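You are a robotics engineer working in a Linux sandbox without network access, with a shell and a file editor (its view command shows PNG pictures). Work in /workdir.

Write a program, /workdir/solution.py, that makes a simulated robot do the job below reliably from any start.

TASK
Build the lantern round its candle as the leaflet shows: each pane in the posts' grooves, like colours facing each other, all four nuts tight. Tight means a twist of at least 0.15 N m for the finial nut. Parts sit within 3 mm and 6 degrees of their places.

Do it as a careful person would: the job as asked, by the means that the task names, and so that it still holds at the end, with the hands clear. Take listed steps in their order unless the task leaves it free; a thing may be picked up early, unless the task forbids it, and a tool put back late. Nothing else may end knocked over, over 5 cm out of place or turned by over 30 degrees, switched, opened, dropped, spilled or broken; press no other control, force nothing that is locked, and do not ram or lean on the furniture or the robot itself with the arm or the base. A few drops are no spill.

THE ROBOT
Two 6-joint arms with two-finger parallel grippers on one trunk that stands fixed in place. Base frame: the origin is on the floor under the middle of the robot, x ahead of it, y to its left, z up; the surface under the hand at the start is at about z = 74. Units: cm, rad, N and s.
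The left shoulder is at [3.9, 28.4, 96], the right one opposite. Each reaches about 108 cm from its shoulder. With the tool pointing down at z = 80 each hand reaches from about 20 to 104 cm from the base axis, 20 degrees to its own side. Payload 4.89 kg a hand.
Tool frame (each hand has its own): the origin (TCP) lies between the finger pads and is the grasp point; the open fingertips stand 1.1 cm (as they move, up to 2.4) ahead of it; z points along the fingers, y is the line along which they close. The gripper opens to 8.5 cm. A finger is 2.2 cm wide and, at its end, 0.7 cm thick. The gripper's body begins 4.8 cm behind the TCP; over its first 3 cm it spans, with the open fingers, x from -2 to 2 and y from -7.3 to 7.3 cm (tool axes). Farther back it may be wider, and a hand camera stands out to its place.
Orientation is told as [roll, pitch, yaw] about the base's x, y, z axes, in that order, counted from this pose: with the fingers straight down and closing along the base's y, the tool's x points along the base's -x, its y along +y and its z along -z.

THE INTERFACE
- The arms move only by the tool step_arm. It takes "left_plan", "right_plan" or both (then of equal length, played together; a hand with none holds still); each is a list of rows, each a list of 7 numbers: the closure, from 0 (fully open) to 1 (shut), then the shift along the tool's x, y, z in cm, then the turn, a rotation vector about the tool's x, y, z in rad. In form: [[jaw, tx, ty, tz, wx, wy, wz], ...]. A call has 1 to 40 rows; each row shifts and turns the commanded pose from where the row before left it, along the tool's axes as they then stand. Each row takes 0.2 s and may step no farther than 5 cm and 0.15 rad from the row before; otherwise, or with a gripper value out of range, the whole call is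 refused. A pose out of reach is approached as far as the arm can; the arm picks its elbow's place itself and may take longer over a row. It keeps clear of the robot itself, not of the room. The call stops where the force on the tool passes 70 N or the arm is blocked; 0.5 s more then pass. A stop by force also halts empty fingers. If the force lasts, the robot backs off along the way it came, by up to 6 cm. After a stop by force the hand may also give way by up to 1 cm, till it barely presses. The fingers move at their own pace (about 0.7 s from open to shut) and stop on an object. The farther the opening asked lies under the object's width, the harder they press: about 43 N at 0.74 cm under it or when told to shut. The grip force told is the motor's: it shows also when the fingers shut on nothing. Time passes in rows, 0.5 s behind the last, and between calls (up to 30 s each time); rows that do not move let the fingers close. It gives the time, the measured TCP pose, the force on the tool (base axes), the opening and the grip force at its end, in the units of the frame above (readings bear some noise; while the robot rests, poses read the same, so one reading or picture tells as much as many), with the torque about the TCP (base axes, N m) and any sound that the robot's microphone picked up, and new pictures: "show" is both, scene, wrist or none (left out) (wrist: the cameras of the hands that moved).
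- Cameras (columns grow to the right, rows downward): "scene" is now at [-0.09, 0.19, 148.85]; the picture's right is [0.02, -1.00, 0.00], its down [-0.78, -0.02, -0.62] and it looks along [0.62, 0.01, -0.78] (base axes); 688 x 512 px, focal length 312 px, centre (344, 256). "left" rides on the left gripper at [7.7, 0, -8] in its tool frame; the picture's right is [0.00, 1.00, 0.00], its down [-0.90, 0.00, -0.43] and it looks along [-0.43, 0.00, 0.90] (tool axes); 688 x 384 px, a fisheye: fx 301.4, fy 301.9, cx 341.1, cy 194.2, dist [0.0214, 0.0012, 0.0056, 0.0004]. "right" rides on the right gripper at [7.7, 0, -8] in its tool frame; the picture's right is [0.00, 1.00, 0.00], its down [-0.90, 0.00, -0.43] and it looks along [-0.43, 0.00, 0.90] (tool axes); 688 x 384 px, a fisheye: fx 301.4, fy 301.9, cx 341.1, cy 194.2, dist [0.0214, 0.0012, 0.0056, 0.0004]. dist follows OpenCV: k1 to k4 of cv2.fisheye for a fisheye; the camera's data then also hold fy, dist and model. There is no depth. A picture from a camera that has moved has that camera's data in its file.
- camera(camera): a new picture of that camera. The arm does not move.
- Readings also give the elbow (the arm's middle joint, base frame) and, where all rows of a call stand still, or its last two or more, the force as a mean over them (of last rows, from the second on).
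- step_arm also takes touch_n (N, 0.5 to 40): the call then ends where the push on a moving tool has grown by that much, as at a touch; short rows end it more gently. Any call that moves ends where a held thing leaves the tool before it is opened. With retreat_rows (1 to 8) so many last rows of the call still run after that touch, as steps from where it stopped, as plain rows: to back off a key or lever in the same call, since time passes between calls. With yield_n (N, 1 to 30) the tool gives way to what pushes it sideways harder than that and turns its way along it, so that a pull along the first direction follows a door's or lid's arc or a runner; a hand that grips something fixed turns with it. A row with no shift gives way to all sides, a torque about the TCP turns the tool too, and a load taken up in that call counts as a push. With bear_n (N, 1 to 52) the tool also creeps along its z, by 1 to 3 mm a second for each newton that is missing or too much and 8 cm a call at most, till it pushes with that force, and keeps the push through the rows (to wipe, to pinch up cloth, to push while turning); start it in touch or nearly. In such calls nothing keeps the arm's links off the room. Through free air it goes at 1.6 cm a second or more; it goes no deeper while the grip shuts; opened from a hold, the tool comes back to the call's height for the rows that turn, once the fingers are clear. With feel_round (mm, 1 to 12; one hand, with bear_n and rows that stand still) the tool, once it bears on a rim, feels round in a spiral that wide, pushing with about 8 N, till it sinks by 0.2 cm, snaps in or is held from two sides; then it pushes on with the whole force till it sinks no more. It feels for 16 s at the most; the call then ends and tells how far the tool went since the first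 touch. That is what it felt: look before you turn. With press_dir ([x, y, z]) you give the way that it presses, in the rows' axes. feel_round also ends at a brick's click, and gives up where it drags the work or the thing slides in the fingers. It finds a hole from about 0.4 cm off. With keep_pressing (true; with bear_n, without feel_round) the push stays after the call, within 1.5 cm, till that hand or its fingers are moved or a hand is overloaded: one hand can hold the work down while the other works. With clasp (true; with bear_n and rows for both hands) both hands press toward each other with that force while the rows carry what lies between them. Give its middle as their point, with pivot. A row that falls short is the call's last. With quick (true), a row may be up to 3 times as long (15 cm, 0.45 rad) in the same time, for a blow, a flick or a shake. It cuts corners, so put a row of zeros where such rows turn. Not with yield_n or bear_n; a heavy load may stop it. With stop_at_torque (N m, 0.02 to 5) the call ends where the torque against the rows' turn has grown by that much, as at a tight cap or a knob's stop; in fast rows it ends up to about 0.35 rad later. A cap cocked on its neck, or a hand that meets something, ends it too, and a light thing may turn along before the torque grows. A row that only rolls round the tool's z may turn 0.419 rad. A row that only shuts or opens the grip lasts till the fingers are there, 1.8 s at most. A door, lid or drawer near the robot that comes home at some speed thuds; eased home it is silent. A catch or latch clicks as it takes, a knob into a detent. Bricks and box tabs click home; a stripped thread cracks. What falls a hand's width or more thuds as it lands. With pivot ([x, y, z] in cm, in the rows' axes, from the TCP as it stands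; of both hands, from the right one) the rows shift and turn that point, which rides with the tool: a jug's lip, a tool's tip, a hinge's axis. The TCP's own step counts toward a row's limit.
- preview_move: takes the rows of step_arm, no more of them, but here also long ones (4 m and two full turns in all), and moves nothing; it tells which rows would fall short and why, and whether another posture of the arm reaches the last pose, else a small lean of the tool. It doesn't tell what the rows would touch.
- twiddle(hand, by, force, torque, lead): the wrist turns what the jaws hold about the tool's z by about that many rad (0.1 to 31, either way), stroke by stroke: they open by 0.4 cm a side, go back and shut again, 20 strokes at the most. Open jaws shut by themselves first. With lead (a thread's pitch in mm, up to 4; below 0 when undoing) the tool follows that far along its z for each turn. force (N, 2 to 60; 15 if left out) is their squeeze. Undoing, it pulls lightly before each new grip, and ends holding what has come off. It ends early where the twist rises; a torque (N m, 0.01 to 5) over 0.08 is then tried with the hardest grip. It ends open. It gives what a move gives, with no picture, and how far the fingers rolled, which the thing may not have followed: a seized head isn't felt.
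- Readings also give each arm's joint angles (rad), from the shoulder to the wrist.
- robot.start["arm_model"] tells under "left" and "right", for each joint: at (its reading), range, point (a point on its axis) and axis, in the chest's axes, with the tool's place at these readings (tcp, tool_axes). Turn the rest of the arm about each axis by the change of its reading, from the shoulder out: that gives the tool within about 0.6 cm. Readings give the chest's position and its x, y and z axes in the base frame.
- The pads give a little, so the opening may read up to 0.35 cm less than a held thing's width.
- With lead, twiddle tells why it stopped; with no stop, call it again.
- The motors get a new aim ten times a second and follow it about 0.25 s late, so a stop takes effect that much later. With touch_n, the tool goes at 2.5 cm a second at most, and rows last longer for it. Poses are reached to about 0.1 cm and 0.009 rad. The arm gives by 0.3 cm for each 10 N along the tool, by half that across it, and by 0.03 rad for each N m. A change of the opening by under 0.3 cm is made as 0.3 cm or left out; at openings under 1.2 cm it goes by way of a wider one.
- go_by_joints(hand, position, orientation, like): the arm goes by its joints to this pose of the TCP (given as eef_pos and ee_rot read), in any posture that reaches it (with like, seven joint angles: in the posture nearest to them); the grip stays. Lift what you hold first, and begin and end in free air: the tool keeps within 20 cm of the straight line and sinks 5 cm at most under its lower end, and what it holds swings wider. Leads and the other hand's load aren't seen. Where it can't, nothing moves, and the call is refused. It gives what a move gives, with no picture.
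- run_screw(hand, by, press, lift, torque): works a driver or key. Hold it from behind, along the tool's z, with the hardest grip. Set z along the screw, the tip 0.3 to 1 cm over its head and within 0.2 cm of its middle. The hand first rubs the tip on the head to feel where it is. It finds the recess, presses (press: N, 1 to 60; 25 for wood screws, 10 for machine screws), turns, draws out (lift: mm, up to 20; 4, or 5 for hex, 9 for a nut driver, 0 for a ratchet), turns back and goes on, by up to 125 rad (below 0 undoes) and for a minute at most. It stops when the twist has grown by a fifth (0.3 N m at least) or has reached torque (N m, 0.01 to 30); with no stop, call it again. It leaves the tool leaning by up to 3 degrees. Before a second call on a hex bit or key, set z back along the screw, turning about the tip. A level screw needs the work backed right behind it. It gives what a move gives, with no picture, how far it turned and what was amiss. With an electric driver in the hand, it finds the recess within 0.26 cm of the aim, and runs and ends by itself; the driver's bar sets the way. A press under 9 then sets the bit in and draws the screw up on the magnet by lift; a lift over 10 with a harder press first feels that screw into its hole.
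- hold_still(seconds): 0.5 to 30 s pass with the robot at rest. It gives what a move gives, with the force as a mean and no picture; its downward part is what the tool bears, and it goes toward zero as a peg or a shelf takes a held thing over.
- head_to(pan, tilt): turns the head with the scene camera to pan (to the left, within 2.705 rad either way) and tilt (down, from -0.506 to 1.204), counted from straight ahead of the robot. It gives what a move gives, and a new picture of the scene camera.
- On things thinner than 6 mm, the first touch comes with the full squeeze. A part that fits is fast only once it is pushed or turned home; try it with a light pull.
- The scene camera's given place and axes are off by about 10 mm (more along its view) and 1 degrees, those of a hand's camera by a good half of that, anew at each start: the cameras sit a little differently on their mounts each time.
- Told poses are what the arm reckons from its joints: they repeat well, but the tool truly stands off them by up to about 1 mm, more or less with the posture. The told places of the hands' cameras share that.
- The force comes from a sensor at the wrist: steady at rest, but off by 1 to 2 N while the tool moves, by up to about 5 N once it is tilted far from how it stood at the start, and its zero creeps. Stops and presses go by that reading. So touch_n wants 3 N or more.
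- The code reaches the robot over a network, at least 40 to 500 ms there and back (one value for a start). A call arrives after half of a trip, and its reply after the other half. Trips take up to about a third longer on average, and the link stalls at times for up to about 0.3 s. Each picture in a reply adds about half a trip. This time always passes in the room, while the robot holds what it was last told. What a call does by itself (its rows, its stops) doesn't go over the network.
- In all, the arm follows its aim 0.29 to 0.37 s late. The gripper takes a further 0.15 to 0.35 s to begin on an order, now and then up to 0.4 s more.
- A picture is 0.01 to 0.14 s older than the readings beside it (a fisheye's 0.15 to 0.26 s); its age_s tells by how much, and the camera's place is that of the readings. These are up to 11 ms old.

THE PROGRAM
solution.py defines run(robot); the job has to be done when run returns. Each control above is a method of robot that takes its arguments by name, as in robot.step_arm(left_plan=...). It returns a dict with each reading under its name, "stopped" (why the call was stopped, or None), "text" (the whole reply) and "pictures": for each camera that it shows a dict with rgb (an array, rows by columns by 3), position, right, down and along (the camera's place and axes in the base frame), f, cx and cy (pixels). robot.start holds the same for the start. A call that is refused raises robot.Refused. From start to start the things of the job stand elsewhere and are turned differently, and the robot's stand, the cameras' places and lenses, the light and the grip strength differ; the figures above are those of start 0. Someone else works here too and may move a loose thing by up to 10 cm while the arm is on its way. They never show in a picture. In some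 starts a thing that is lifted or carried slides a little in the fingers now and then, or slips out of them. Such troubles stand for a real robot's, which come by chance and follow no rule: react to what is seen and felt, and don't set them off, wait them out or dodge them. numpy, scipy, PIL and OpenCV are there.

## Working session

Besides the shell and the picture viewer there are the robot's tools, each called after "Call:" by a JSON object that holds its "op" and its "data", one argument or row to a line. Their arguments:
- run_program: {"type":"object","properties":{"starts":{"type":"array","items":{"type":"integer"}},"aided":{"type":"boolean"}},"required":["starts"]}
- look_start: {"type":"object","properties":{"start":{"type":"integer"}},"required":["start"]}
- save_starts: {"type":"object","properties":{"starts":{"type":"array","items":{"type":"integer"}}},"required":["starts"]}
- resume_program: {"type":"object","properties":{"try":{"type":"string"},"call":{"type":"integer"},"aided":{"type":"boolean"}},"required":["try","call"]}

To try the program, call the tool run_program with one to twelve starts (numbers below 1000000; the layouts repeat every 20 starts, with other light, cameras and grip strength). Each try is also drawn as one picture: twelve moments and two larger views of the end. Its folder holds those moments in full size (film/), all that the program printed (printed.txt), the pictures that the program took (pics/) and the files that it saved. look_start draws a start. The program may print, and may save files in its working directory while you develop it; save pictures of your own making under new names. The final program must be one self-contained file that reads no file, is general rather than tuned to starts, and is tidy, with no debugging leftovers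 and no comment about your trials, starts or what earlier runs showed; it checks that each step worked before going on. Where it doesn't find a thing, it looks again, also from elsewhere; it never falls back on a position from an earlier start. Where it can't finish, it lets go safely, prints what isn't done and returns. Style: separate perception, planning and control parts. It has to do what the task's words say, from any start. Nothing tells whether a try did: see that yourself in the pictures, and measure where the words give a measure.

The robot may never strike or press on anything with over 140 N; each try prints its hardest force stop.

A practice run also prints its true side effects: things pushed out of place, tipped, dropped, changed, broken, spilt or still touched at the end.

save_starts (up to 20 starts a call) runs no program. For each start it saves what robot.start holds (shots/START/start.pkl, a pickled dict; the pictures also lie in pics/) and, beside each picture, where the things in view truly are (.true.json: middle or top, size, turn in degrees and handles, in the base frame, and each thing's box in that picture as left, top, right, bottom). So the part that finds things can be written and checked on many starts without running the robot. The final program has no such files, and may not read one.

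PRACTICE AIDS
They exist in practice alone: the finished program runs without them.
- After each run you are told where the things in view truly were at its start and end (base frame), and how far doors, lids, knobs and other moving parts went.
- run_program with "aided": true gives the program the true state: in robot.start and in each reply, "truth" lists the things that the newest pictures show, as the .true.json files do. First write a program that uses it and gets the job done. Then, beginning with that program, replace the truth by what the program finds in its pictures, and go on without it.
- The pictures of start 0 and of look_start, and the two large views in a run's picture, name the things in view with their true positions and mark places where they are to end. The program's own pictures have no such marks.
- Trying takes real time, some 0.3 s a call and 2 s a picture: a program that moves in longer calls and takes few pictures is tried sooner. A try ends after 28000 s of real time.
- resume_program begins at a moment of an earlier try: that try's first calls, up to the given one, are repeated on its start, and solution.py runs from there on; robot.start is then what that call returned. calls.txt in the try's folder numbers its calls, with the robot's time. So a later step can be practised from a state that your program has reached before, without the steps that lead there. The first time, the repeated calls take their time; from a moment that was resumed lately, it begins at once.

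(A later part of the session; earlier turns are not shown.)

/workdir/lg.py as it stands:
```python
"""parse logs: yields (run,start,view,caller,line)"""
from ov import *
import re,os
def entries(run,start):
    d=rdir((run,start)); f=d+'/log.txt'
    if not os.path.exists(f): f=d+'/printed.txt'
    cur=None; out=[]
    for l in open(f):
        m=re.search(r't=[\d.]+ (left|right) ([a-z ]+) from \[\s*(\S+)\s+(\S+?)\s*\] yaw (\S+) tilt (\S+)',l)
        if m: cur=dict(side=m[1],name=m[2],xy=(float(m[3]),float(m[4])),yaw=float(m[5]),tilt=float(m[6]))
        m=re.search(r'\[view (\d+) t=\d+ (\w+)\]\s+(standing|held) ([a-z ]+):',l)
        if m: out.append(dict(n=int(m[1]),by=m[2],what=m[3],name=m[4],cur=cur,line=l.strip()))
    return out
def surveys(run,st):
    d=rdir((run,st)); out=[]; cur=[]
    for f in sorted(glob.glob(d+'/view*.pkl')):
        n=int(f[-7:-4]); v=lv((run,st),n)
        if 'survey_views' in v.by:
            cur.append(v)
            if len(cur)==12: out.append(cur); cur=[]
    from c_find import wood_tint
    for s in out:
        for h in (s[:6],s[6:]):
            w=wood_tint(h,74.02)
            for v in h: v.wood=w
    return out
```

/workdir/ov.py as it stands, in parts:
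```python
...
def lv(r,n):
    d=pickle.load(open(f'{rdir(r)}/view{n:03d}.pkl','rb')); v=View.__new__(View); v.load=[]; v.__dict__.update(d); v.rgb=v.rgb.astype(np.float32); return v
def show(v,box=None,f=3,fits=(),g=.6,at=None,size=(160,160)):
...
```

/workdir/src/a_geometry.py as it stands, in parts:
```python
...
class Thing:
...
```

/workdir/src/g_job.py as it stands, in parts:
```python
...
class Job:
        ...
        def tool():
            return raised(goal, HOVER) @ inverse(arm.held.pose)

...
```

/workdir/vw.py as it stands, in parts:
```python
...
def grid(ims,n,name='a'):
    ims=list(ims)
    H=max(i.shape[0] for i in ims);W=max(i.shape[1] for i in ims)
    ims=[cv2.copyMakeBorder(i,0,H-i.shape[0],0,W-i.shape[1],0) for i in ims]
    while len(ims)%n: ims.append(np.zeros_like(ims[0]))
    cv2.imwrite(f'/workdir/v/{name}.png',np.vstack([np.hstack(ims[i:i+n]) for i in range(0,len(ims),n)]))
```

```bash
cd /workdir && cat src/d_reach.py src/d_plan.py src/e_control.py src/f_screw.py
```

```text
from c_measure import *
# =============================================================================
# Planning: what an arm can reach
# =============================================================================


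class Reach:
    """The geometry of one arm, elbow up, taken from the robot's own model of it."""

    WRIST_STOP = 2.95

    def __init__(self, start, side):
        model = start["arm_model"][side]
        points, across = np.array(model["point"]), np.array(model["axis"][1])
        spans = np.diff(points, axis=0)
        lengths = np.linalg.norm(spans - np.outer(spans @ across, across), axis=1)
        self.shoulder = points[0] + start["chest position"]
        self.offset = (points[5] - points[0]) @ across
        self.span = lengths[2] + lengths[3]
        self.drop = (model["tcp"] - points[5]) @ np.array(model["tool_axes"][2])
        wrist = model["tcp"] - self.drop * np.array(model["tool_axes"][2])
        self.knuckle = np.linalg.norm(wrist - points[5])

    def posture(self, tool):
        """The arm's heading, its wrist's two joints (base frame) and the last joint's angle."""
        wrist = tool[:3, 3] - self.drop * tool[:3, 2]
        x, y, _ = wrist - self.shoulder
        heading = np.arctan2(y, x) - np.arcsin(self.offset / max(np.hypot(x, y), 20))
        out = np.cross(tool[:3, 2], [-np.sin(heading), np.cos(heading), 0])
        out /= np.linalg.norm(out)
        return heading, wrist, wrist - self.knuckle * out, np.arctan2(-out @ tool[:3, 1], -out @ tool[:3, 0])

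    def slack(self, tool):
        """How many cm farther the arm could stretch; below zero where the pose is too far away."""
        inner = self.posture(tool)[2]
        return self.span - np.sqrt(max(((inner - self.shoulder) ** 2).sum() - self.offset ** 2, 0))

    def can_turn(self, tool):
        return abs(self.posture(tool)[3]) < self.WRIST_STOP

    def unwound_yaw(self, tool):
        """The tool's yaw, counted so that the last joint needn't pass its stop."""
        heading, _, _, roll = self.posture(tool)
        return heading + roll + wrapped(yaw_of(tool) - heading - roll)

    def upright_tool(self, position, roll):
        """The tool pointing down at this position, with the last joint at this angle."""
        return tool_pose(position, self.posture(tool_pose(position))[0] + roll)

    def within(self, tool, spare=1.5):
        """The pose, drawn toward the shoulder as far as need be."""
        for _ in range(4):
            lack = spare - self.slack(tool)
            if lack <= 0:
                break
            heading = self.posture(tool)[0]
            tool = shifted(tool, -1.05 * lack * np.array([np.cos(heading), np.sin(heading), 0]))
        return tool

    def path(self, start, end, stride):
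        """Poses from start to end that ease in and out and stay within reach."""
        yaws = [self.unwound_yaw(frame) for frame in (start, end)]
        first, last = (rotation([0, 0, -yaw]) @ frame[:3, :3] for yaw, frame in zip(yaws, (start, end)))
        swing, way = rotation_vector(first.T @ last), end[:3, 3] - start[:3, 3]
        spare = min(1.0, self.slack(start), self.slack(end)) - 0.3
        size = max(np.linalg.norm(way) / stride, (abs(yaws[1] - yaws[0]) + np.linalg.norm(swing)) / 0.14)
        for count in range(int(np.ceil(size + 1e-6)), 400):
            steps = np.array([0.35, 0.7, *np.ones(count - 2), 0.7, 0.35] if count > 2 and stride > 1 else np.ones(count))
            frames = [self.within(pose(start[:3, 3] + part * way,
                                       rotation([0, 0, yaws[0] + part * (yaws[1] - yaws[0])])
                                       @ first @ rotation(part * swing)), spare)
                      for part in np.cumsum(steps) / steps.sum()]
            if np.linalg.norm(np.diff([frame[:3, 3] for frame in [start, *frames]], axis=0), axis=1).max() < 4.9:
                break
        return frames
from d_reach import *
# =============================================================================
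# Planning: the order of work, grips and free ways
# =============================================================================

# The leaflet's steps after the base. Poses count from the base; a post's grooves face its x and y.
SEATS = [
    Thing("candle", pose(BASE_FLOOR * UP)),
    *(Thing("post", upright(at + BASE_FLOOR * UP, (2 + n) * QUARTER)) for n, at in enumerate(corners(ROD_OFFSET))),
    *(Thing("pane", upright(BASE_FLOOR * UP, n * QUARTER) @ pose([0, ROD_OFFSET, 0]), ("violet", "amber")[n % 2])
      for n in (3, 1, 0, 2)),
    Thing("roof", pose((BASE_FLOOR + POST_HEIGHT) * UP)),
    *(Thing("nut", pose(corners(ROD_OFFSET)[n] + (BASE_FLOOR + POST_HEIGHT + ROOF_PLATE) * UP)) for n in (0, 2, 1, 3)),
]


@dataclass(frozen=True)
class Handling:
    contacts: tuple     # heights over the foot at which the pads may bear, the best first
    ahead: float        # how far that is ahead of the TCP
    opening: float      # the opening for closing in
    width: tuple        # the openings that mean a good hold
    grips: int          # in how many turns the part can be gripped
    turns: int          # in how many turns it fits its seat
    entry: float        # height over the table at which its foot meets the lantern


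HANDLING = {
    "candle": Handling((2.7, 4.1), 0.8, 6.5, (3.9, 4.6), 24, 24, RING_TOP),
    "post": Handling((7.9, 9.4), 0.6, 3.6, (1.8, 2.2), 4, 1, ROD_TOP),
    "pane": Handling((9.3,), 0.9, 2.6, (0.15, 0.45), 2, 2, BASE_FLOOR + POST_HEIGHT),
    "roof": Handling((3.1,), 1.3, 5.5, (3.3, 3.8), 8, 4, ROD_TOP),
    "nut": Handling((0.8,), 1.85, 4.2, (2.2, 2.75), 24, 24, ROD_TOP),
}
SIDE_GRIPS = {"candle": ((3.3, 2.5), 1.0), "post": ((7.5, 5.5, 9.5), 2.7)}      # contacts and ahead, when toppled
STANDS_ALONE = ("candle", "post", "nut")
TILTS, SLANTS = (0.0, 0.2, -0.2, 0.35, -0.35, 0.5, -0.5), (QUARTER / 2, 0.5, 0.2, QUARTER, 1.15, 2.0, 1.5 * QUARTER)
SPARE_REACH, WRIST_RADIUS, TRUNK_ROOM, MOST_LEAN = 0.6, 6.0, 30.0, 0.9


def grip_on(contact, ahead, yaw=0.0, tilt=0.0):
    """The tool's pose in the part's frame."""
    return tool_pose(contact * UP, yaw, tilt) @ pose(-ahead * UP)


def grips_on(thing, tilts):
    """The grips to try on a thing, in groups from the best on. A tilted tool is held higher, to spare its fingertips."""
    handling = HANDLING[thing.kind]
    yaws = 2 * np.pi * np.arange(handling.grips) / handling.grips
    if thing.toppled:
        contacts, ahead = SIDE_GRIPS[thing.kind]
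        return [[grip_on(contact, ahead, yaw, side * slant) for yaw in yaws for side in (1, -1)]
                for slant in SLANTS for contact in contacts]
    return [[grip_on(contact + 0.9 * abs(tilt), handling.ahead, yaw, tilt) for yaw in yaws]
            for tilt in tilts for contact in handling.contacts]


@cache
def hand_skin(opening):
    """Points on the gripper and its camera, in the tool frame."""
    tip, half = fingertip(opening), opening / 2
    solids = [block(2.0, 7.3, 4.5, (0, 0, -9.2)), cylinder(3.9, 8, (0, 0, -17.2)),
              block(1.3, 2.2, 4.6, (-4.3, 0, -12.3)), block(1.75, 2.0, 3.8, (8.05, 0, -11.6))]
    for side in (-1, 1):
        solids += [block(1.1, 0.68, 3.8, (0, side * (half + 0.68), tip - 3.8)),
                   block(1.75, 1.6, tip + 0.9, (0, side * (half + 1.6), -4.7)),
                   block(1.75, 0.7, 1.5, (0, side * (half + 3.9), -4.7))]
    return np.concatenate([solid.skin(0.9) for solid in solids])


def load_skin(held):
    return np.concatenate([solid.skin(0.9) for solid in held.solids])


def safe_height(things, tool, held=None):
    """The TCP's height at which hand and load pass over everything but the leaflet."""
    tops = [thing.top for thing in things if thing.kind != "leaflet"]
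    points = hand_skin(2.0) if held is None else np.concatenate([hand_skin(2.0), load_skin(held)])
    return max(tops) + 1.5 - (points @ tool[2, :3]).min()


def feasible(reach, tool, kind, table):
    """Whether the arm can take this pose, with the pads about level and the hand off the table."""
    return (-tool[2, 2] > np.cos(MOST_LEAN) and abs(tool[2, 1]) < 0.3
            and reach.slack(tool) >= SPARE_REACH and reach.can_turn(tool)
            and np.hypot(*reach.posture(tool)[1][:2]) > TRUNK_ROOM
            and carry_points(tool, hand_skin(HANDLING[kind].width[0]))[:, 2].min() > table + 0.15)


def clearance(reach, tool, held, things):
    """The least room that the hand has on its way between this pose and the safe height."""
    if not feasible(reach, tool, held.kind, table_under(things)):
        return -np.inf
    solids = [solid for thing in things if thing.kind == "leaflet" or gap(thing.pose, tool) < 30 for solid in thing.solids]
    least, top = 3.0, safe_height(things, tool, held)
    for z in np.linspace(tool[2, 3], top, 2 + int(max(top - tool[2, 3], 0) / 2.5)):
        frame = reach.within(at_height(tool, z), SPARE_REACH)
        points = hand_skin(HANDLING[held.kind].opening)
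        if gap(frame, tool) > 0.01:
            if held.kind not in ROUND:
                return -np.inf
            points = np.concatenate([points, load_skin(held)])
        points, wrist = carry_points(frame, points), np.array(reach.posture(frame)[1:3])
        for solid in solids:
            least = min(least, solid.distance(points).min(), solid.distance(wrist).min() - WRIST_RADIUS)
        if least < 0:
            break
    return least


@dataclass
class Transfer:
    """Which hand takes which thing by which grip to which seat; place is the seat's pose in the turn chosen."""
    side: str
    thing: Thing
    grip: np.ndarray
    seat: Thing
    place: np.ndarray


@dataclass
class Planner:
    """Finds transfers among the things as they stand. Each method gives the best one of its kind, or None."""
    hands: dict             # for each side, the arm's reach and its tool's pose
    base: np.ndarray
    things: list
    table_top: np.ndarray   # spots well within the table's edge
    margin: float = 0.4     # the room that a hand wants when it picks something up

    def others(self, thing):
        return [other for other in self.things if other is not thing]

    def ways_to_pick(self, thing, grips):
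        """For each of the grips that a hand can take on the thing: side, grip and cost."""
        for (side, (reach, now)), grip in product(self.hands.items(), grips):
            pick = thing.pose @ grip
            room = clearance(reach, pick, Thing(thing.kind, inverse(grip)), self.others(thing))
            if room >= self.margin:
                effort = 0.04 * abs(pick[1, 3] - reach.shoulder[1]) + 0.15 * abs(reach.unwound_yaw(pick) - reach.unwound_yaw(now))
                yield side, grip, effort + 3 * abs(pick[2, 1]) - min(room, 2.5) - 0.3 * min(reach.slack(pick), 3)

    def transfer(self, thing, seats, tilts=TILTS):
        """Brings the thing to one of the seats, by the best grip and then in their order."""
        turns = HANDLING[thing.kind].turns
        for grips in grips_on(thing, tilts):
            picks = list(self.ways_to_pick(thing, grips))
            for seat in seats:
                options, rooms = [], {}
                for (side, grip, cost), turn in product(picks, range(turns)):
                    place = seat.pose @ upright([0, 0, 0], 2 * np.pi * turn / turns)
                    reach, tool = self.hands[side][0], self.base @ place @ grip
                    key = side, *np.round(tool[:3, 1:3].ravel(), 1)
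                    if key not in rooms:
                        rooms[key] = clearance(reach, tool, Thing(thing.kind, inverse(grip)), self.others(thing))
                    if rooms[key] > 0.1:
                        effort = (0.1 * abs(reach.unwound_yaw(tool) - reach.unwound_yaw(thing.pose @ grip))
                                  + 0.05 * gap(tool @ NOMINAL_MOUNT, self.base) - min(rooms[key], 1.5))
                        options.append((cost + effort, Transfer(side, thing, grip, seat, place)))
                if options:
                    return min(options, key=lambda option: option[0])[1]
        return None

    def assembly(self, thing, seats):
        """Brings the thing into the lantern. A nut can only be screwed on with the tool upright."""
        return self.transfer(thing, seats, TILTS[:1] if thing.kind == "nut" else TILTS)

    def open_spots(self, thing, standing=True):
        """Seats for the thing on the table, counted from the base: in the open, and where both hands can reach."""
        shape, spots = SHAPES[thing.kind][0], np.insert(self.table_top[::37], 2, self.base[2, 3], axis=1)
        room = np.min([solid.distance(spots + 0.1 * UP) for other in self.others(thing) for solid in other.solids], 0)
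        room = np.minimum(room, np.linalg.norm(spots - self.base[:3, 3], axis=1) - 14) - (not standing) * shape.height / 2
        merit = np.minimum(room, 9) - 0.1 * np.linalg.norm(spots - thing.pose[:3, 3], axis=1)
        handy = [spots[n] for n in np.argsort(-merit) if room[n] > 4 and spots[n, 0] < self.base[0, 3]
                 and all(reach.slack(tool_pose(spots[n] + 25 * UP)) > 3 for reach, _ in self.hands.values())][:60:20]
        if standing:
            places = [upright(spot, turn * QUARTER) for spot in handy for turn in range(1 if thing.kind in ROUND else 4)]
        else:
            places = [lying(spot + (shape.half[0] + shape.radius) * UP, turn * QUARTER) @ pose(-shape.height / 2 * UP)
                      for spot in handy for turn in (1, 3, 0, 2)]
        return [Thing(thing.kind, inverse(self.base) @ place) for place in places]

    def standing_aside(self, thing):
        """Stands the thing in the open."""
        return self.transfer(thing, self.open_spots(thing)) if thing.kind in STANDS_ALONE else None

    def laying_aside(self, thing):
        """Lays a toppled thing down in the open, in such a way that it can be stood up from there."""
        rest = replace(self, things=self.others(thing))
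        seats = [seat for seat in self.open_spots(thing, standing=False)
                 if rest.standing_aside(Thing(thing.kind, self.base @ seat.pose))]
        return self.transfer(thing, seats)

    def making_room(self, thing):
        """Moves a nut away that stands close to the thing."""
        def distance(nut):
            return min(solid.distance(nut.pose[:3, 3]) for solid in thing.solids)

        nuts = sorted((other for other in self.others(thing) if other.kind == "nut"), key=distance)
        return next(filter(None, (self.standing_aside(nut) for nut in nuts if distance(nut) < 6)), None)

    def next_step(self, parts, seats):
        """Gets one of the parts nearer to one of the seats. Toppled parts go first."""
        toppled, standing = ([part for part in parts if part.toppled == down] for down in (True, False))
        order = ((self.standing_aside, toppled), (self.laying_aside, toppled), (partial(self.assembly, seats=seats), standing),
                 (self.standing_aside, standing), (self.making_room, parts))
        return next(filter(None, (plan(thing) for plan, group in order for thing in group)), None)
from d_plan import *
# =============================================================================
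# Control: one arm
# =============================================================================


class Setback(Exception):
    """A step didn't work out, and is to be tried anew after a fresh look."""


class Arm:
    """Moves one hand through poses, grips, and takes the hand's pictures."""

    STILL = [0.0] * 6

    def __init__(self, robot, side):
        self.robot, self.side = robot, side
        self.reach = Reach(robot.start, side)
        self.mount, self.wood = NOMINAL_MOUNT, None
        self.reading = robot.start
        self.aim = self.pose
        self.jaw = 0.0
        self.held = None            # the thing in the fingers, posed in the tool's frame

    @property
    def pose(self):
        axes = Rotation.from_euler("xyz", self.reading[self.side + "_ee_rot"]).as_matrix()
        return pose(self.reading[self.side + "_eef_pos"], axes @ FINGERS_DOWN)

    @property
    def opening(self):
        return self.reading[self.side + "_width"]

    @property
    def force(self):
        return np.array(self.reading.get(self.side + "_mean force", self.reading[self.side + "_ft_force"]))

    @property
    def twist(self):
        return self.reading[self.side + "_moment"][2]

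    @property
    def wrist_angle(self):
        return self.reading[self.side + "_joint angles"][-1]

    @property
    def load_pose(self):
        return self.pose @ self.held.pose

    def height_over(self, goal):
        """How far the load's foot is above the goal."""
        return self.load_pose[2, 3] - goal[2, 3]

    def send(self, rows, **options):
        """Plays rows. Returns why the call was stopped, or None."""
        plan = [[float(value) for value in (self.jaw, *row)] for row in rows]
        self.reading = self.robot.step_arm(**{self.side + "_plan": plan}, **options)
        self.aim = self.pose
        self.check_hold()
        return self.reading["stopped"]

    def check_hold(self):
        if self.held and self.opening < HANDLING[self.held.kind].width[0] - 0.03:
            name, self.held = self.held.name, None
            raise Setback(f"the {name} left the {self.side} hand")

    def follow(self, *targets, stride=4.0, **options):
        """Goes through the targets. Returns why it stopped early, or None."""
        frames = [self.aim]
        for target in targets:
            frames += self.reach.path(frames[-1], target, stride)
        steps = [inverse(before) @ after for before, after in zip(frames, frames[1:])]
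        rows = [[*step[:3, 3], *rotation_vector(step)] for step in steps] + [self.STILL] * 2
        for first in range(0, len(rows), 40):
            stopped = self.send(rows[first:first + 40], **options)
            if stopped:
                return stopped
        self.aim = frames[-1]
        return None

    def move(self, *targets, stride=4.0):
        """Goes through free air."""
        for _ in range(3):
            stopped = self.follow(*targets, stride=stride)
            if stopped:
                raise Setback(f"the {self.side} hand was stopped: {stopped}")
            miss = inverse(self.aim) @ self.pose
            if np.linalg.norm(miss[:3, 3]) < 0.12 and np.linalg.norm(rotation_vector(miss)) < 0.012:
                return
            self.aim, targets = self.pose, targets[-1:]
        if np.linalg.norm(miss[:3, 3]) > 0.5:
            raise Setback(f"the {self.side} hand fell short of its aim")

    def travel(self, target, height):
        """Goes up to the height, across, and down to the target."""
        ends = [self.reach.within(at_height(frame, max(height, frame[2, 3])), SPARE_REACH) for frame in (self.aim, target)]
        self.move(*[frame for frame, end in zip(ends, (self.aim, target)) if frame[2, 3] > end[2, 3] + 0.05], target)

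    def feel(self, target, force=5.0, stride=0.45):
        """Goes slowly to the target. True if it touched something on the way."""
        return self.follow(target, stride=stride, touch_n=force) is not None

    def centre_load(self, goal):
        """Takes out what the arm missed in landing, so that the load's foot is right over the goal."""
        for _ in range(3):
            miss = (goal[:3, 3] - self.load_pose[:3, 3]) * [1, 1, 0]
            if np.abs(miss).max() < 0.035:
                return
            self.follow(shifted(self.aim, miss))

    def grip(self, opening):
        aim, self.jaw = self.aim, float(np.clip(1 - opening / FULL_OPENING, 0, 1))
        if not self.send([self.STILL]):
            self.aim = aim

    def release(self, opening):
        self.held = None
        self.grip(opening)

    def look(self):
        picture = self.robot.camera(camera=self.side)["pictures"][self.side]
        view = View(picture, self.pose[:3, 3], self.mount, self.opening)
        view.wood = self.wood
        return view

    def loaded(self, view):
        """The view, with what the hand's load hides left out."""
        view.load = [solid.moved(view.tool) for solid in self.held.solids] if self.held else []
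        return view
from e_control import *
# =============================================================================
# Control: screwing a nut on
# =============================================================================


class Screwing:
    """Screws one nut down its rod, stroke by stroke, and counts how far it has turned."""

    WOUND_UP, ROLL_STEP, STROKE_STEPS = 2.5, 0.4, 13
    PITCH, LEAST_TURN = 0.1, 30.0
    SNUG, TIGHT, TIGHT_ENOUGH = 0.12, 0.3, 0.22
    CLEAR = 3.4

    def __init__(self, arm):
        self.arm, self.turned = arm, 0.0

    def wound_up(self, position):
        """The upright tool at this position, with the wrist turned back for a stroke."""
        return self.arm.reach.upright_tool(position, self.WOUND_UP)

    def stroke(self, lead=0.0, **options):
        """Turns clockwise as far as the wrist goes. True if the twist stopped it."""
        arm, before = self.arm, self.arm.wrist_angle
        row = [0, 0, lead * self.ROLL_STEP / (2 * np.pi), 0, 0, self.ROLL_STEP]
        stopped = arm.send([row] * self.STROKE_STEPS + [arm.STILL], stop_at_torque=self.SNUG, **options)
        print("      stroke", round(arm.wrist_angle - before, 2), arm.pose[:3, 3], arm.force, arm.twist, arm.opening, stopped) #DBG
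        self.turned += abs(arm.wrist_angle - before)
        return stopped is not None

    def start(self):
        """Lowers the nut from just over the rod's tip, gives it a first turn, and tries it with a light pull."""
        arm, self.turned = self.arm, 0.0
        if not arm.feel(raised(arm.aim, -1.0), 3, 0.1):
            raise Setback("the nut didn't meet its rod")
        print("      nut touch", arm.load_pose[:3, 3]) #DBG
        self.stroke(bear_n=3)
        arm.move(raised(arm.aim, 0.1))
        caught = arm.feel(raised(arm.aim, 0.4), 3, 0.05)
        print("      pull", caught, arm.pose[:3, 3], arm.force) #DBG
        if not caught:
            raise Setback("the nut hasn't caught its thread")

    def grip_anew(self, tool):
        """Lets go of the nut, turns to the tool pose and grips again. Returns the twist read with open fingers."""
        arm = self.arm
        arm.release(self.CLEAR)
        back = arm.reach.unwound_yaw(tool) - arm.reach.unwound_yaw(arm.pose)
        count = int(abs(back) / self.ROLL_STEP) + 1
        arm.send([[0, 0, 0, 0, 0, -back / count]] * count + [arm.STILL])
        arm.move(tool)
        idle = arm.twist
        arm.grip(0)
        if arm.opening < HANDLING["nut"].width[0]:
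            raise Setback("the nut isn't on its rod")
        return idle

    def tighten(self, position):
        """Turns on in small steps. True once the nut holds against the twist; pads that slip round it give less."""
        arm = self.arm
        idle = self.grip_anew(arm.reach.upright_tool(position, 1.5))
        for step in range(30):
            arm.send([[0, 0, 0, 0, 0, 0.03]] * 2 + [arm.STILL] * 2)
            print("      tighten", round(arm.twist - idle, 2), end="") #DBG
            if abs(arm.twist - idle) >= (self.TIGHT if step < 14 else self.TIGHT_ENOUGH):
                return True
        return False

    def finish(self, position):
        """Runs the nut down, with the TCP at the position, tightens it and lets go."""
        for _ in range(14):
            self.grip_anew(self.wound_up(position))
            if self.stroke(self.PITCH) and self.turned > self.LEAST_TURN and self.tighten(position):
                print("\n      turned", self.turned) #DBG
                self.arm.release(self.CLEAR)
                return
        raise Setback("the nut doesn't come tight")
```

```bash
cd /workdir && cat src/g_job.py
```

```text
from f_screw import *
# =============================================================================
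# The job
# =============================================================================

OUTWARD = {"left": 1, "right": -1}
NOMINAL_TABLE = 74.0
SURVEY_SPOTS = ((48, 32), (68, 32), (88, 32), (84, 9), (66, 9), (48, 9))
CALIBRATION_POSES = (((0, 0, 28), 0, 0), ((0, 4, 20), -QUARTER, 0.4), ((0, -4, 19), -QUARTER, -0.45),
                     ((0, 4, 19), QUARTER, -0.45), ((0, 0, 18), QUARTER, 0), ((0, 0, 18), 0, 0))
ENTRY_SPOTS = sorted(((0.12 * (n + m % 2 / 2), 0.09 * m) for n in range(-3, 3) for m in range(-2, 3)),
                     key=lambda spot: np.hypot(spot[0], 1.5 * spot[1]))[:19]
PLACE_TOLERANCE, TURN_TOLERANCE = 0.3, np.radians(4)
SLIDE_ROOM, HOVER = 2.5, 4.0
TRIES = 5


class Job:
    """Keeps track of what is where, and builds the lantern part by part."""

    def __init__(self, robot):
        self.arms = {side: Arm(robot, side) for side in OUTWARD}
        self.table = NOMINAL_TABLE
        self.bases = {}             # the base's pose as each hand reckons it
        self.built = {}             # for each filled seat, the part, posed from the base
        self.tight = []             # the seats of the nuts that are tight
        self.loose = []             # all that stands beside the lantern
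        self.screwing = None
        self.jostled = False        # whether the lantern may have been pushed since it was last located
        self.table_top = None
        self.let_go_at = pose()     # where a hand last parted with something
        self.surveys = 0

    # ---- what is where

    def lantern(self, side="left"):
        base = self.bases[side]
        return [Thing("base", base)] + [Thing(part.kind, base @ part.pose, part.colour) for part in self.built.values()]

    def things(self, side="left", without=None):
        return [thing for thing in self.loose if thing is not without] + self.lantern(side)

    def planner(self, things=None):
        hands = {side: (arm.reach, arm.aim) for side, arm in self.arms.items()}
        return Planner(hands, self.bases["left"], things or self.things(), self.table_top)

    def move_lantern(self, side, base):
        change = base @ inverse(self.bases[side])
        self.bases = {hand: change @ old for hand, old in self.bases.items()}

    # ---- moving about

    def safe_height(self, arm, tool):
        if not self.bases:
            return self.table + 22
        return max(safe_height(self.things(), frame, arm.held) for frame in (arm.aim, tool)) + bool(arm.held) * SLIDE_ROOM

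    def go(self, arm, tool):
        """Takes this hand to a pose, once the other one is out of the way."""
        for other in self.arms.values():
            if other is not arm:
                self.park(other)
        arm.travel(tool, self.safe_height(arm, tool))

    def park(self, arm):
        rest = tool_pose([45, 50 * OUTWARD[arm.side], self.table + 30])
        if gap(arm.aim, rest) > 1:
            arm.travel(rest, self.safe_height(arm, rest))

    def view_from(self, arm, tool, spare=1.5):
        self.go(arm, arm.reach.within(tool, spare))
        return arm.look()

    # ---- looking

    def survey_views(self, arm):
        """Pictures of the hand's half of the table. Each survey takes them from other places."""
        x, y = ((0, 0), (4, 5), (-4, -4))[self.surveys % 3]
        arm.grip(FULL_OPENING)
        views = [self.view_from(arm, tool_pose([ahead + x, (aside + y) * OUTWARD[arm.side], self.table + 33],
                                               0, -0.2 if ahead < 80 else 0))
                 for ahead, aside in SURVEY_SPOTS]
        arm.wood = wood_tint(views, self.table)
        for view in views:
            view.wood = arm.wood
        return views

    def survey_both(self):
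        views = {side: self.survey_views(arm) for side, arm in self.arms.items()}
        self.surveys += 1
        return views, Evidence(views["left"] + views["right"], self.table)

    def get_bearings(self):
        """Finds the base, calibrates each hand's camera on it, and maps the table."""
        self.bases = {}
        views, evidence = self.survey_both()
        base, bases = Finder(evidence).base(), {}
        if base is None:
            raise Setback("the base isn't to be seen")
        for side in ("right", "left"):
            arm = self.arms[side]
            close = [self.view_from(arm, tool_pose(base[:3, 3] + offset, yaw, tilt))
                     for offset, yaw, tilt in CALIBRATION_POSES]
            fit, arm.mount = calibrate(close + views[side], base)
            print("      calibration", side, fit.share(), P(fit.pose), fit.mount_step) #DBG
            if fit.share() < 0.75:
                raise Setback("the base isn't where it was seen")
            bases[side] = fit.pose
            for view in views[side]:
                view.camera = view.tool @ arm.mount
        self.bases, self.table = bases, np.mean([base[2, 3] for base in bases.values()])
        self.take_stock(Evidence(views["left"] + views["right"], self.table))

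    def take_stock(self, evidence):
        finder, wanted = Finder(evidence), Counter(seat.kind for seat in SEATS if seat not in self.built)
        self.loose, self.table_top = finder.all_round(self.bases["left"], wanted), finder.top
        for kind, guess in (("candle", finder.stray_candles), ("post", finder.stray_posts)):
            if sum(thing.kind == kind for thing in self.loose) < wanted[kind]:
                stray = find_stray(evidence.views, kind, guess(self.things()), self.things(), self.let_go_at)
                self.loose += [stray] if stray else []
        print("\n      stock", [(t.name, *np.round(t.pose[:2, 3], 1).tolist()) for t in self.loose]) #DBG

    def survey(self):
        """Maps the table anew, and follows the lantern if it has been moved."""
        views, evidence = self.survey_both()
        base, parts, views = self.bases["left"], list(self.built.values()), views["left"] + views["right"]
        fit = fit_lantern(views, base, parts, [], 0.5)
        print("      resurvey", fit.share(), P(inverse(base) @ fit.pose)) #DBG
        found = Finder(evidence).base(any(part.kind == "roof" for part in parts)) if fit.share() < 0.55 else None
        if found is not None:
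            guess = upright([*found[:2, 3], base[2, 3]], yaw_of(base) + wrapped(yaw_of(found) - yaw_of(base), QUARTER))
            fit = max(fit, fit_lantern(views, guess, parts, [], 1.5), key=Fit.share)
        if fit.share() >= 0.55 and corner_shift(base, fit.pose) > 0.25:
            self.move_lantern("left", fit.pose)
            self.jostled = True
        self.take_stock(evidence)

    def locate_lantern(self, arm):
        """Measures the lantern's place from three sides. Returns the views."""
        base = self.bases[arm.side]
        spot = [*base[:2, 3], self.safe_height(arm, tool_pose(base[:3, 3])) + 1]
        views = [self.view_from(arm, arm.reach.upright_tool(spot, roll)) for roll in (-2.1, 0, 2.1)]
        fit = fit_lantern(views, base, list(self.built.values()), self.loose, 0.4)
        print(f"      located {arm.side}: {len(fit.met)} {fit.share():.2f}", P(inverse(base) @ fit.pose)[[0, 1, 5]], self.jostled) #DBG
        if fit.share() >= 0.55:
            self.move_lantern(arm.side, fit.pose)
            self.jostled = False
        return views

    def sight_lantern(self, arm, view):
        """Checks that the lantern stands where it did, as far as the view shows it."""
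        base = self.bases[arm.side]
        fit = fit_lantern([view], base, list(self.built.values()), self.loose, 0.2)
        print(f"      lantern: {len(fit.met)} {fit.share():.2f}", P(inverse(base) @ fit.pose)[[0, 1, 5]]) #DBG
        if len(fit.met) >= 30 and (fit.share() < 0.35 or corner_shift(base, fit.pose) > 0.5):
            self.jostled = True
            raise Setback("the lantern isn't where it was")

    def remeasure(self, arm, thing, view):
        found = measure_resting(view, thing, self.things(arm.side, thing))
        if found is None:
            raise Setback(f"the {thing.name} isn't where it was seen")
        thing.pose = found

    def views_of(self, transfer):
        """Measures the part from the safe height, from up to three sides. Yields the views so far."""
        arm, thing = self.arms[transfer.side], transfer.thing
        pick, views = thing.pose @ transfer.grip, []
        arm.grip(HANDLING[thing.kind].opening)
        above = arm.reach.within(at_height(pick, self.safe_height(arm, pick) + 1))
        for tool in (above, *(arm.reach.upright_tool(above[:3, 3], roll) @ pose([-4, 0, -2]) for roll in (QUARTER, -QUARTER))):
            views.append(self.view_from(arm, tool))
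            self.remeasure(arm, thing, views[-1])
            yield views

    def look_over(self, transfer):
        """Checks that the part is there, and finds out where a candle has its wick and a standing post its grooves."""
        thing, looks = transfer.thing, self.views_of(transfer)
        if thing.kind == "candle" and lean_of(thing.pose) > 1:
            thing.pose = wick_ahead(list(looks)[-1], thing)
        elif thing.kind == "candle" and not thing.toppled:
            if not any(wick_on_top(views[-1], thing) for views in looks):
                thing.pose = thing.end_for_end().pose
        elif thing.kind == "post" and not thing.toppled:
            for views in looks:
                thing.pose, clarity = grooves_ahead(views, thing.pose)
                print("      grooves", round(clarity, 2)) #DBG
                if clarity > 0.25:
                    break
        else:
            next(looks)

    def confirm(self, arm, part):
        """Looks at a part that was just put down. Returns its pose, or None where it can't be made out."""
        above = at_height(tool_pose(part.pose[:3, 3], yaw_of(arm.aim)), self.safe_height(arm, arm.aim) + 2)
        for tool in (above, above @ pose([-4, 3, -2]), above @ pose([-4, -3, -2])):
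            found = measure_resting(self.view_from(arm, tool), part, self.things(arm.side), 0.25)
            if found is not None:
                return found
        return None

    # ---- choosing

    def open_seats(self, name):
        return [seat for seat in SEATS if seat.name == name and seat not in self.built]

    def choose(self, parts):
        """The next transfer for these parts; where there is no other, one that leaves the hand hardly any room."""
        planner, seats = self.planner(), self.open_seats(parts[0].name)
        transfer = planner.next_step(parts, seats) or replace(planner, margin=0.05).next_step(parts, seats)
        if transfer is None:
            raise Setback(f"no hand can get at the {parts[0].name}")
        return transfer

    # ---- picking up

    def take(self, arm, thing, grip):
        """Comes down on the thing with open fingers and grips it."""
        pick, handling = thing.pose @ grip, HANDLING[thing.kind]
        arm.move(at_height(pick, thing.top + 3.5))
        if arm.feel(pick):
            raise Setback(f"something is in the way of the {thing.name}")
        arm.grip(0)
        if not handling.width[0] <= arm.opening <= handling.width[1]:
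            raise Setback(f"the fingers didn't close on the {thing.name}")
        landing = between_pads(inverse(arm.pose) @ pick, thing.kind == "roof")
        arm.held = Thing(thing.kind, landing @ inverse(grip), thing.colour)

    def pick_up(self, transfer):
        arm, thing = self.arms[transfer.side], transfer.thing
        arm.grip(HANDLING[thing.kind].opening)
        self.go(arm, at_height(thing.pose @ transfer.grip, thing.top + 5))
        self.remeasure(arm, thing, arm.look())
        self.take(arm, thing, transfer.grip)
        self.loose.remove(thing)
        arm.move(arm.reach.within(raised(arm.aim, 3.2), SPARE_REACH), stride=0.8)

    # ---- putting down

    def mind_slide(self, arm, view):
        """Allows for any slide of the load in the fingers. False if the view doesn't tell how it sits."""
        slide = measure_slide(view, arm.held)
        if slide is not None:
            arm.held.pose = slide @ arm.held.pose
        return slide is not None

    def hover(self, arm, goal):
        """Holds the load a little above the goal. Returns the view from there, or None if it's unclear how the load sits."""
        def tool():
            return raised(goal, HOVER) @ inverse(arm.held.pose)

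        for _ in range(4):
            before = tool()
            view = self.view_from(arm, before, SPARE_REACH)
            if not self.mind_slide(arm, view):
                return None
            if corner_shift(before, tool()) < 0.15:
                break
        return view

    def line_up(self, arm, goal):
        """Brings the load's foot just over the place where it meets the lantern on its way to the goal."""
        mouth = at_height(goal, self.bases[arm.side][2, 3] + HANDLING[arm.held.kind].entry)
        for _ in range(3):
            view = self.hover(arm, mouth)
            if view is None:
                raise Setback(f"the {arm.held.name} has slid in the fingers")
            self.sight_lantern(arm, arm.loaded(view))
            if not arm.feel(raised(mouth, 0.3) @ inverse(arm.held.pose)):
                return arm.centre_load(goal)
            self.jostled = True
        raise Setback(f"something is in the way of the {arm.held.name}")

    def enter(self, arm, goal):
        """Dips the load's foot from just over its entry into its hole or grooves, trying spot after spot round the goal."""
        top, start = arm.aim[2, 3], arm.height_over(goal)
        for x, y in ENTRY_SPOTS:
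            arm.centre_load(goal @ pose([x, y, 0]))
            if not arm.feel(raised(arm.aim, -min(1.5, start + 0.4)), 4, 0.15) or arm.height_over(goal) < max(start - 1, 0.35):
                return
            print("      caught at", x, y, arm.height_over(goal), arm.force) #DBG
            self.jostled = True
            arm.follow(at_height(arm.aim, top))
        raise Setback(f"the {arm.held.name} doesn't go in")

    def lower(self, arm, goal):
        """Lets the load down its rod or grooves till it stands."""
        for force in (6, 9, 12):
            if arm.height_over(goal) < 0.35:
                break
            if not arm.feel(raised(arm.aim, -max(arm.height_over(goal) - 1, 0)), force):
                arm.feel(raised(arm.aim, -arm.height_over(goal) - 0.4), force, 0.15)
            print("      lowered", force, round(arm.height_over(goal), 2), arm.force) #DBG
        if arm.height_over(goal) > 0.5:
            self.mind_slide(arm, arm.look())
        if arm.height_over(goal) > 0.5:
            raise Setback(f"the {arm.held.name} doesn't go all the way down")

    def put_on(self, arm, goal):
        """Puts the load into its place in the lantern; a nut is started on its thread."""
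        if arm.held.kind == "nut":
            self.screwing = Screwing(arm)
            turn = yaw_of(self.screwing.wound_up(goal[:3, 3]) @ arm.held.pose)
            self.line_up(arm, upright(goal[:3, 3], turn))
            self.screwing.start()
        else:
            self.line_up(arm, goal)
            self.enter(arm, goal)
            self.lower(arm, goal)

    def set_down(self, arm, goal):
        """Puts the load on the table or into the rack, by touch."""
        self.hover(arm, raised(goal, 2))
        tool = goal @ inverse(arm.held.pose)
        if not arm.feel(raised(tool, 0.8), 6):
            arm.feel(raised(tool, -0.8), 4, 0.15)

    def put_back(self, arm, thing):
        """Returns the load to where it was taken from; a post is stood on the table instead."""
        self.rise(arm)
        goals, base = [thing.pose], self.bases[arm.side]
        if thing.kind == "post":
            goals = [base @ seat.pose for seat in self.planner().open_spots(thing)
                     if clearance(arm.reach, base @ seat.pose @ inverse(arm.held.pose), arm.held, self.things()) > 0.4] + goals
        self.set_down(arm, goals[0])
        arm.release(HANDLING[thing.kind].opening - 0.4)

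    def rise(self, arm):
        height = max(arm.aim[2, 3], self.safe_height(arm, arm.aim))
        arm.follow(arm.reach.within(at_height(arm.aim, height), SPARE_REACH), stride=1.5)

    # ---- the whole

    def bring(self, transfer):
        """Carries out a transfer. Returns the part as it then stands."""
        arm, thing = self.arms[transfer.side], transfer.thing
        print(f"   t={arm.reading['time_s']} {transfer.side} {thing.name} from", thing.pose[:2, 3], "yaw", round(yaw_of(thing.pose @ transfer.grip), 2), "tilt", round(lean_of(transfer.grip), 2), "to", transfer.place[:3, 3]) #DBG
        if self.jostled:
            self.locate_lantern(arm)
        part = Thing(thing.kind, self.bases[arm.side] @ transfer.place, thing.colour)
        try:
            self.pick_up(transfer)
            (self.put_on if transfer.seat in SEATS else self.set_down)(arm, part.pose)
        except Setback:
            if arm.held:
                print("      putting back") #DBG
                self.put_back(arm, thing)
            elif gap(arm.aim @ inverse(transfer.grip), part.pose) < 1:      # lost right over its place: it may be in
                arm.release(HANDLING[thing.kind].opening - 0.4)
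                found = self.confirm(arm, part)
                if found is not None:
                    return Thing(part.kind, found, part.colour)
            raise
        finally:
            self.let_go_at = arm.aim
        arm.release(HANDLING[thing.kind].opening - 0.4)
        if thing.kind != "nut" or transfer.seat not in SEATS:
            if self.jostled:
                self.locate_lantern(arm)
                part.pose = self.bases[arm.side] @ transfer.place
            found = self.confirm(arm, part)
            part.pose = part.pose if found is None else found
        return part

    def fill(self, name):
        """Puts one more part of this name into the lantern. Returns its seat."""
        parts = sorted((thing for thing in self.loose if thing.name == name), key=lambda thing: -thing.pose[0, 3])
        if not parts:
            raise Setback(f"no {name} is to be seen")
        for _ in range(7):
            transfer = self.choose(parts)
            self.look_over(transfer)
            if transfer.thing in parts:
                parts = [transfer.thing]
                transfer = self.choose(parts)
            part, base = self.bring(transfer), self.bases[transfer.side]
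            miss = inverse(base @ transfer.place) @ part.pose
            print("      seated", P(miss)[[0, 1, 5]]) #DBG
            if transfer.seat in SEATS and gap(miss, pose()) < PLACE_TOLERANCE and abs(yaw_of(miss)) < TURN_TOLERANCE:
                self.built[transfer.seat] = Thing(part.kind, transfer.place @ miss if name == "roof" else transfer.place, part.colour)
                return transfer.seat
            self.loose.append(part)
            parts = [part] if part.name == name else parts
        raise Setback(f"the {name} doesn't come to sit right")

    def turn_post(self, post, turn):
        """Turns a post of the lantern a little, by shifting a pane that stands in its groove."""
        seat = min((seat for seat in self.built if seat.kind == "pane"), key=lambda seat: gap(seat.pose, post.pose))
        base = self.bases["left"]
        pane = Thing("pane", base @ seat.pose, seat.colour)
        others = [thing for thing in self.things() if thing.kind != "pane" or gap(thing.pose, pane.pose) > 1]
        transfer = self.planner(others).assembly(pane, [seat])
        if transfer is None:
            raise Setback("no hand can square the post")
        arm = self.arms[transfer.side]
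        goal = self.bases[arm.side] @ seat.pose
        push = np.cross(np.sign(turn) * UP, goal[:3, 3] - (self.bases[arm.side] @ post.pose)[:3, 3]) / ROD_OFFSET
        arm.grip(HANDLING["pane"].opening)
        self.go(arm, raised(goal @ transfer.grip, 5))
        self.take(arm, Thing("pane", goal, seat.colour), transfer.grip)
        arm.centre_load(shifted(goal, GROOVE_PLAY * push))
        arm.centre_load(goal)
        arm.release(HANDLING["pane"].opening - 0.4)

    def square_posts(self):
        """Checks that the panes have left the posts square, and sets them right if not."""
        arm, posts = self.arms["right"], [seat for seat in SEATS if seat.kind == "post"]
        for _ in range(5):
            views = self.locate_lantern(arm)
            turns = {post: measure_turn(views, self.bases[arm.side] @ post.pose, self.lantern(arm.side)) for post in posts}
            print("      turns", np.degrees(list(turns.values()))) #DBG
            worst = max(posts, key=lambda post: abs(turns[post]))
            if abs(turns[worst]) < TURN_TOLERANCE:
                return
            self.turn_post(worst, -turns[worst])
        print("A post stays a little out of square.")

    def fasten(self, seat):
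        """Screws the nut that was last put on tight."""
        arm = self.screwing.arm
        position = (self.bases[arm.side] @ seat.pose @ grip_on(*HANDLING["nut"].contacts, HANDLING["nut"].ahead))[:3, 3]
        if np.linalg.norm(arm.aim[:3, 3] - position) > 1.5:
            arm.release(HANDLING["nut"].opening)
            self.go(arm, self.screwing.wound_up(position + 3.5 * UP))
            if arm.feel(self.screwing.wound_up(position)):
                raise Setback("something is in the way of the nut")
        self.screwing.finish(position)
        self.tight.append(seat)

    def free_the_nuts(self):
        """Moves those nuts into the open that the finished lantern would keep the hands from."""
        base, seats = self.bases["left"], self.open_seats("nut")
        finished = [Thing("base", base)] + [Thing(seat.kind, base @ seat.pose) for seat in SEATS if seat.kind != "nut"]
        fixtures = [thing for thing in self.loose if thing.kind in ("leaflet", "board", "rack")]
        for nut in [thing for thing in self.loose if thing.kind == "nut" and gap(thing.pose, base) < 18]:
            if not self.planner(finished + fixtures).assembly(nut, seats):
                transfer = self.planner().standing_aside(nut)
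                if transfer:
                    self.look_over(transfer)
                    self.loose.append(self.bring(transfer))

    def free_hands(self):
        """Opens and raises the hands; what one still holds is first stood on whatever lies below it."""
        for arm in self.arms.values():
            if arm.held:
                arm.feel(at_height(arm.aim, self.table), 4)
            if arm.jaw == 1:
                arm.release(min(arm.opening + 1.5, FULL_OPENING))
            self.rise(arm)

    def persist(self, step, *arguments):
        """Carries out a step; after a setback it looks round afresh and tries again."""
        for attempt in range(TRIES):
            try:
                if attempt:
                    self.free_hands()
                    if self.bases:
                        self.survey()
                return step(*arguments)
            except Setback as setback:
                if attempt == TRIES - 1:
                    raise
                print(f"Looking again: {setback}.")

    def build(self):
        self.persist(self.get_bearings)
        for name in [seat.name for seat in SEATS]:
            if name == "roof":
                self.persist(self.square_posts)
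            seat = self.persist(self.fill, name)
            if name == "candle":
                self.persist(self.free_the_nuts)
            if name == "nut":
                self.persist(self.fasten, seat)

    def undone(self):
        return [seat.name for seat in SEATS if seat not in (self.tight if seat.kind == "nut" else self.built)]

    def withdraw(self):
        self.free_hands()
        for arm in self.arms.values():
            self.park(arm)


def run(robot):
    job = Job(robot)
    try:
        job.build()
        print("The lantern is built, and its four nuts are tight.")
    except (Setback, robot.Refused) as setback:
        print(f"Stopping: {setback}. Not done: {', '.join(job.undone())}.")
    try:
        job.withdraw()
    except (Setback, robot.Refused) as setback:
        print(f"The hands couldn't be drawn back: {setback}.")
```

```bash
cd /workdir && cat m55.py && cat m51.py && cat dbg.py && cat ov.py && cat ed.py && cat sl.sh && nproc && free -g
```

```text
from lg import *
from c_measure import *
import c_measure
B=Thing('base',upright([66,2.5,74.04]))
c=Thing('candle',lying([65.22,-20.85,76.24],np.arctan2(-.54,.84))@pose(-CANDLE_HEIGHT/2*UP))
for n in (50,51):
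    v=lv((22,24),n); c.pose=measure_resting(v,c,[B]); wick_ahead([v],c); print()
for r,ns in (((22,24),(52,56,57)),((22,20),(40,41,42)),((22,29),(40,41)),((22,35),(26,27)),((21,12),(26,)),((21,16),(26,)),((20,3),(26,))):
  for n in ns:
    v=lv(r,n)
    if not v.held: continue
    h=Thing(*v.held); print(r,n,round(h.pose[2,3],2))
    for m in (candle_edges,toppled_candle_edges):
        c_measure.edges_of=lambda t:m
        measure_slide(v,h)
from m47 import *
import sys
C=[((22,35),-1,[0,1,2,3],(61.8,23.8,75.3)),((22,35),1,[0],(61.8,23.8,75.3)),((22,24),-1,[0,1,2,3],(66.5,17.6,80.9)),((22,29),-1,[0,1,2,3],(74.3,13.6,80.9)),((22,24),1,[],(65.5,-21,76)),((22,24),3,[0],'lean'),((22,35),2,[0,1,2],'lean'),((21,12),1,[0,1,2,3],(64.9,30)),((21,2),1,[],(58.9,13.8)),((21,12),0,[],None)]
for i in map(int,sys.argv[1:]):
    r,k,b,tr=C[i]; t=time.time(); print('=====',r,k,tr); j=job(r,k,b); print(round(time.time()-t))
import pickle as _pk, inspect as _in
np.set_printoptions(precision=3,suppress=True,linewidth=170)
_look=Arm.look; _N=[0]
def _look2(self):
    v=_look(self)
    d=dict(v.__dict__); d['rgb']=v.rgb.astype(np.uint8); d['side']=self.side; d['by']=[f.function for f in _in.stack()[1:5]]; d['t']=self.reading['time_s']; d['held']=self.held and (self.held.kind,self.held.pose.copy(),self.held.colour)
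    _pk.dump(d,open('view%03d.pkl'%_N[0],'wb'))
    if 'survey_views' not in d['by'] and 'get_bearings' not in d['by']: print('   [view %d t=%.0f %s]'%(_N[0],d['t'],d['by'][d['by'][0]=='view_from']),end='')
    _N[0]+=1
    return v
Arm.look=_look2
import builtins as _b, io as _io
def print(*a,**k):
    s=_io.StringIO(); _b.print(*a,file=s,**k); s=s.getvalue()
    open('log.txt','a').write(s)
    if s.startswith(('Trying','Looking','Stopping','The ')): _b.print(s[:110],end='' if len(s)<=110 else '\n')
import sys,glob,pickle
sys.path.insert(0,'/workdir/src')
from b_fit import *
from vw import grid
np.set_printoptions(precision=3,suppress=True,linewidth=170)
def P(T): return np.r_[T[:3,3],rotation_vector(T)]
def rdir(r): return glob.glob(f'/workdir/runs/{r:03d}_*')[0]
def lv(r,n):
    d=pickle.load(open(f'{rdir(r)}/view{n:03d}.pkl','rb')); v=View.__new__(View); v.load=[]; v.__dict__.update(d); v.rgb=v.rgb.astype(np.float32); return v
def show(v,box=None,f=3,fits=(),g=.6,at=None,size=(160,160)):
    if at is not None:
        c=v.project(np.array(at,float)); box=(int(np.clip(c[0]-size[0]/2,0,688-size[0])),int(np.clip(c[1]-size[1]/2,0,v.rgb.shape[0]-size[1])),*size)
    x0,y0,w,h=box or (0,0,688,v.rgb.shape[0])
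    a=(255*(np.clip(v.rgb[y0:y0+h,x0:x0+w,::-1],0,255)/255.)**g).astype(np.uint8)
    a=cv2.resize(a,None,fx=f,fy=f,interpolation=cv2.INTER_CUBIC)
    for model,T in fits:
        e=model(carry_points(inverse(T),v.eye)); W=carry_points(T,e.rows[:,0]); s=v.sees(W)
        for p,ok in zip(v.project(W),s):
            q=((p-[x0,y0]+.5)*f-.5)
            cv2.circle(a,(int(round(q[0])),int(round(q[1]))),1,(0,0,255) if ok else (255,128,0),-1)
    return a
def rdir(r): return glob.glob(f'/workdir/runs/{r:03d}_*')[0] if isinstance(r,int) else f'/workdir/runs/{r[0]:03d}_start{r[1]}'
def sub(p,a,b,n=1):
    s=open(p).read(); assert s.count(a)>=1,(p,a); assert n!=1 or s.count(a)==1,(p,a,s.count(a)); open(p,'w').write(s.replace(a,b))
def between(p,a,b,new):
    s=open(p).read(); i=s.index(a); j=s.index(b,i); open(p,'w').write(s[:i]+new+s[j:])
#!/bin/bash
# short log
sed -e 's/pane \(amber\|violet\) [0-9. -]*; \([0-9.-]*; \)\?//g' -e 's/nut 0\.[0-9]*; //g' "$1" | grep -v "^roof 0\|^board 0\|^rack 0\|^base 0\|stock\|calibration\|stroke\|tighten\|grooves\|lantern:\|resurvey\|^$" | cut -c1-${2:-170}
2
               total        used        free      shared  buff/cache   available
Mem:               3           0           3           0           0           3
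Swap:              0           0           0
```

```bash
cd /workdir && cat > m56.py <<'E'
from lg import *
from c_measure import *
import c_measure
ims=[]
for r,n in (((22,20),40),((22,20),41),((22,20),42),((21,12),26),((21,16),26),((20,3),26)):
    v=lv(r,n)
    if not v.held: continue
    h=Thing(*v.held); T=v.tool@h.pose
    ims.append(show(v,box=(194,100,300,284),f=2,fits=[(toppled_candle_edges,T)]))
grid(ims,3)
E
python3 m56.py; python3 m55.py
```

```text
      toppled candle: 0.84 [-0.009  0.114 -0.03 ]
      wick 0.24      wick 0.0
      toppled candle: 0.85 [-0.075 -0.097  0.01 ]
      wick -0.01      wick -0.04
(22, 24) 52 3.34
      held candle: 0.59 [ 0.016  0.017 -0.008]
      held candle: 0.87 [ 0.171  0.056 -0.133]
(22, 24) 56 3.47
      held candle: 0.84 [-0.031  0.071 -1.109]
      held candle: 0.91 [-0.137  0.074 -0.921]
(22, 24) 57 4.58
      held candle: 0.84 [-0.031  0.07   0.   ]
      held candle: 0.90 [-0.137  0.073  0.188]
(22, 20) 40 3.53
      held candle: 0.76 [ 0.018  0.032 -0.811]
      held candle: 0.84 [-0.159  0.049 -0.929]
(22, 20) 41 4.34
      held candle: 0.69 [-0.011  0.033 -2.21 ]
      held candle: 0.83 [-0.144  0.051 -0.141]
(22, 20) 42 6.55
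      held candle: 0.62 [-0.008  0.035  0.008]
      held candle: 0.62 [-0.009  0.026 -3.716]
(22, 29) 40 3.52
      held candle: 0.75 [-0.011  0.029 -0.419]
      held candle: 0.90 [-0.131  0.037 -0.26 ]
(22, 29) 41 3.94
      held candle: 0.86 [-0.01   0.029 -0.002]
      held candle: 0.93 [-0.127  0.035  0.154]
(22, 35) 26 3.5
      held candle: 0.81 [ 0.022  0.006 -3.233]
      held candle: 0.99 [-0.072  0.037 -3.004]
(22, 35) 27 6.73
      held candle: 0.83 [ 0.025  0.005 -0.006]
      held candle: 0.98 [-0.075  0.033  0.232]
(21, 12) 26 4.85
      held candle: 0.70 [-0.071  0.017  0.093]
      held candle: 0.78 [-0.136 -0.037  0.191]
(21, 16) 26 4.84
      held candle: 0.75 [-0.016  0.048  0.02 ]
      held candle: 0.94 [-0.14  0.05  0.24]
(20, 3) 26 4.89
      held candle: 0.81 [-0.058  0.086  0.077]
      held candle: 0.97 [-0.187  0.095  0.269]
```

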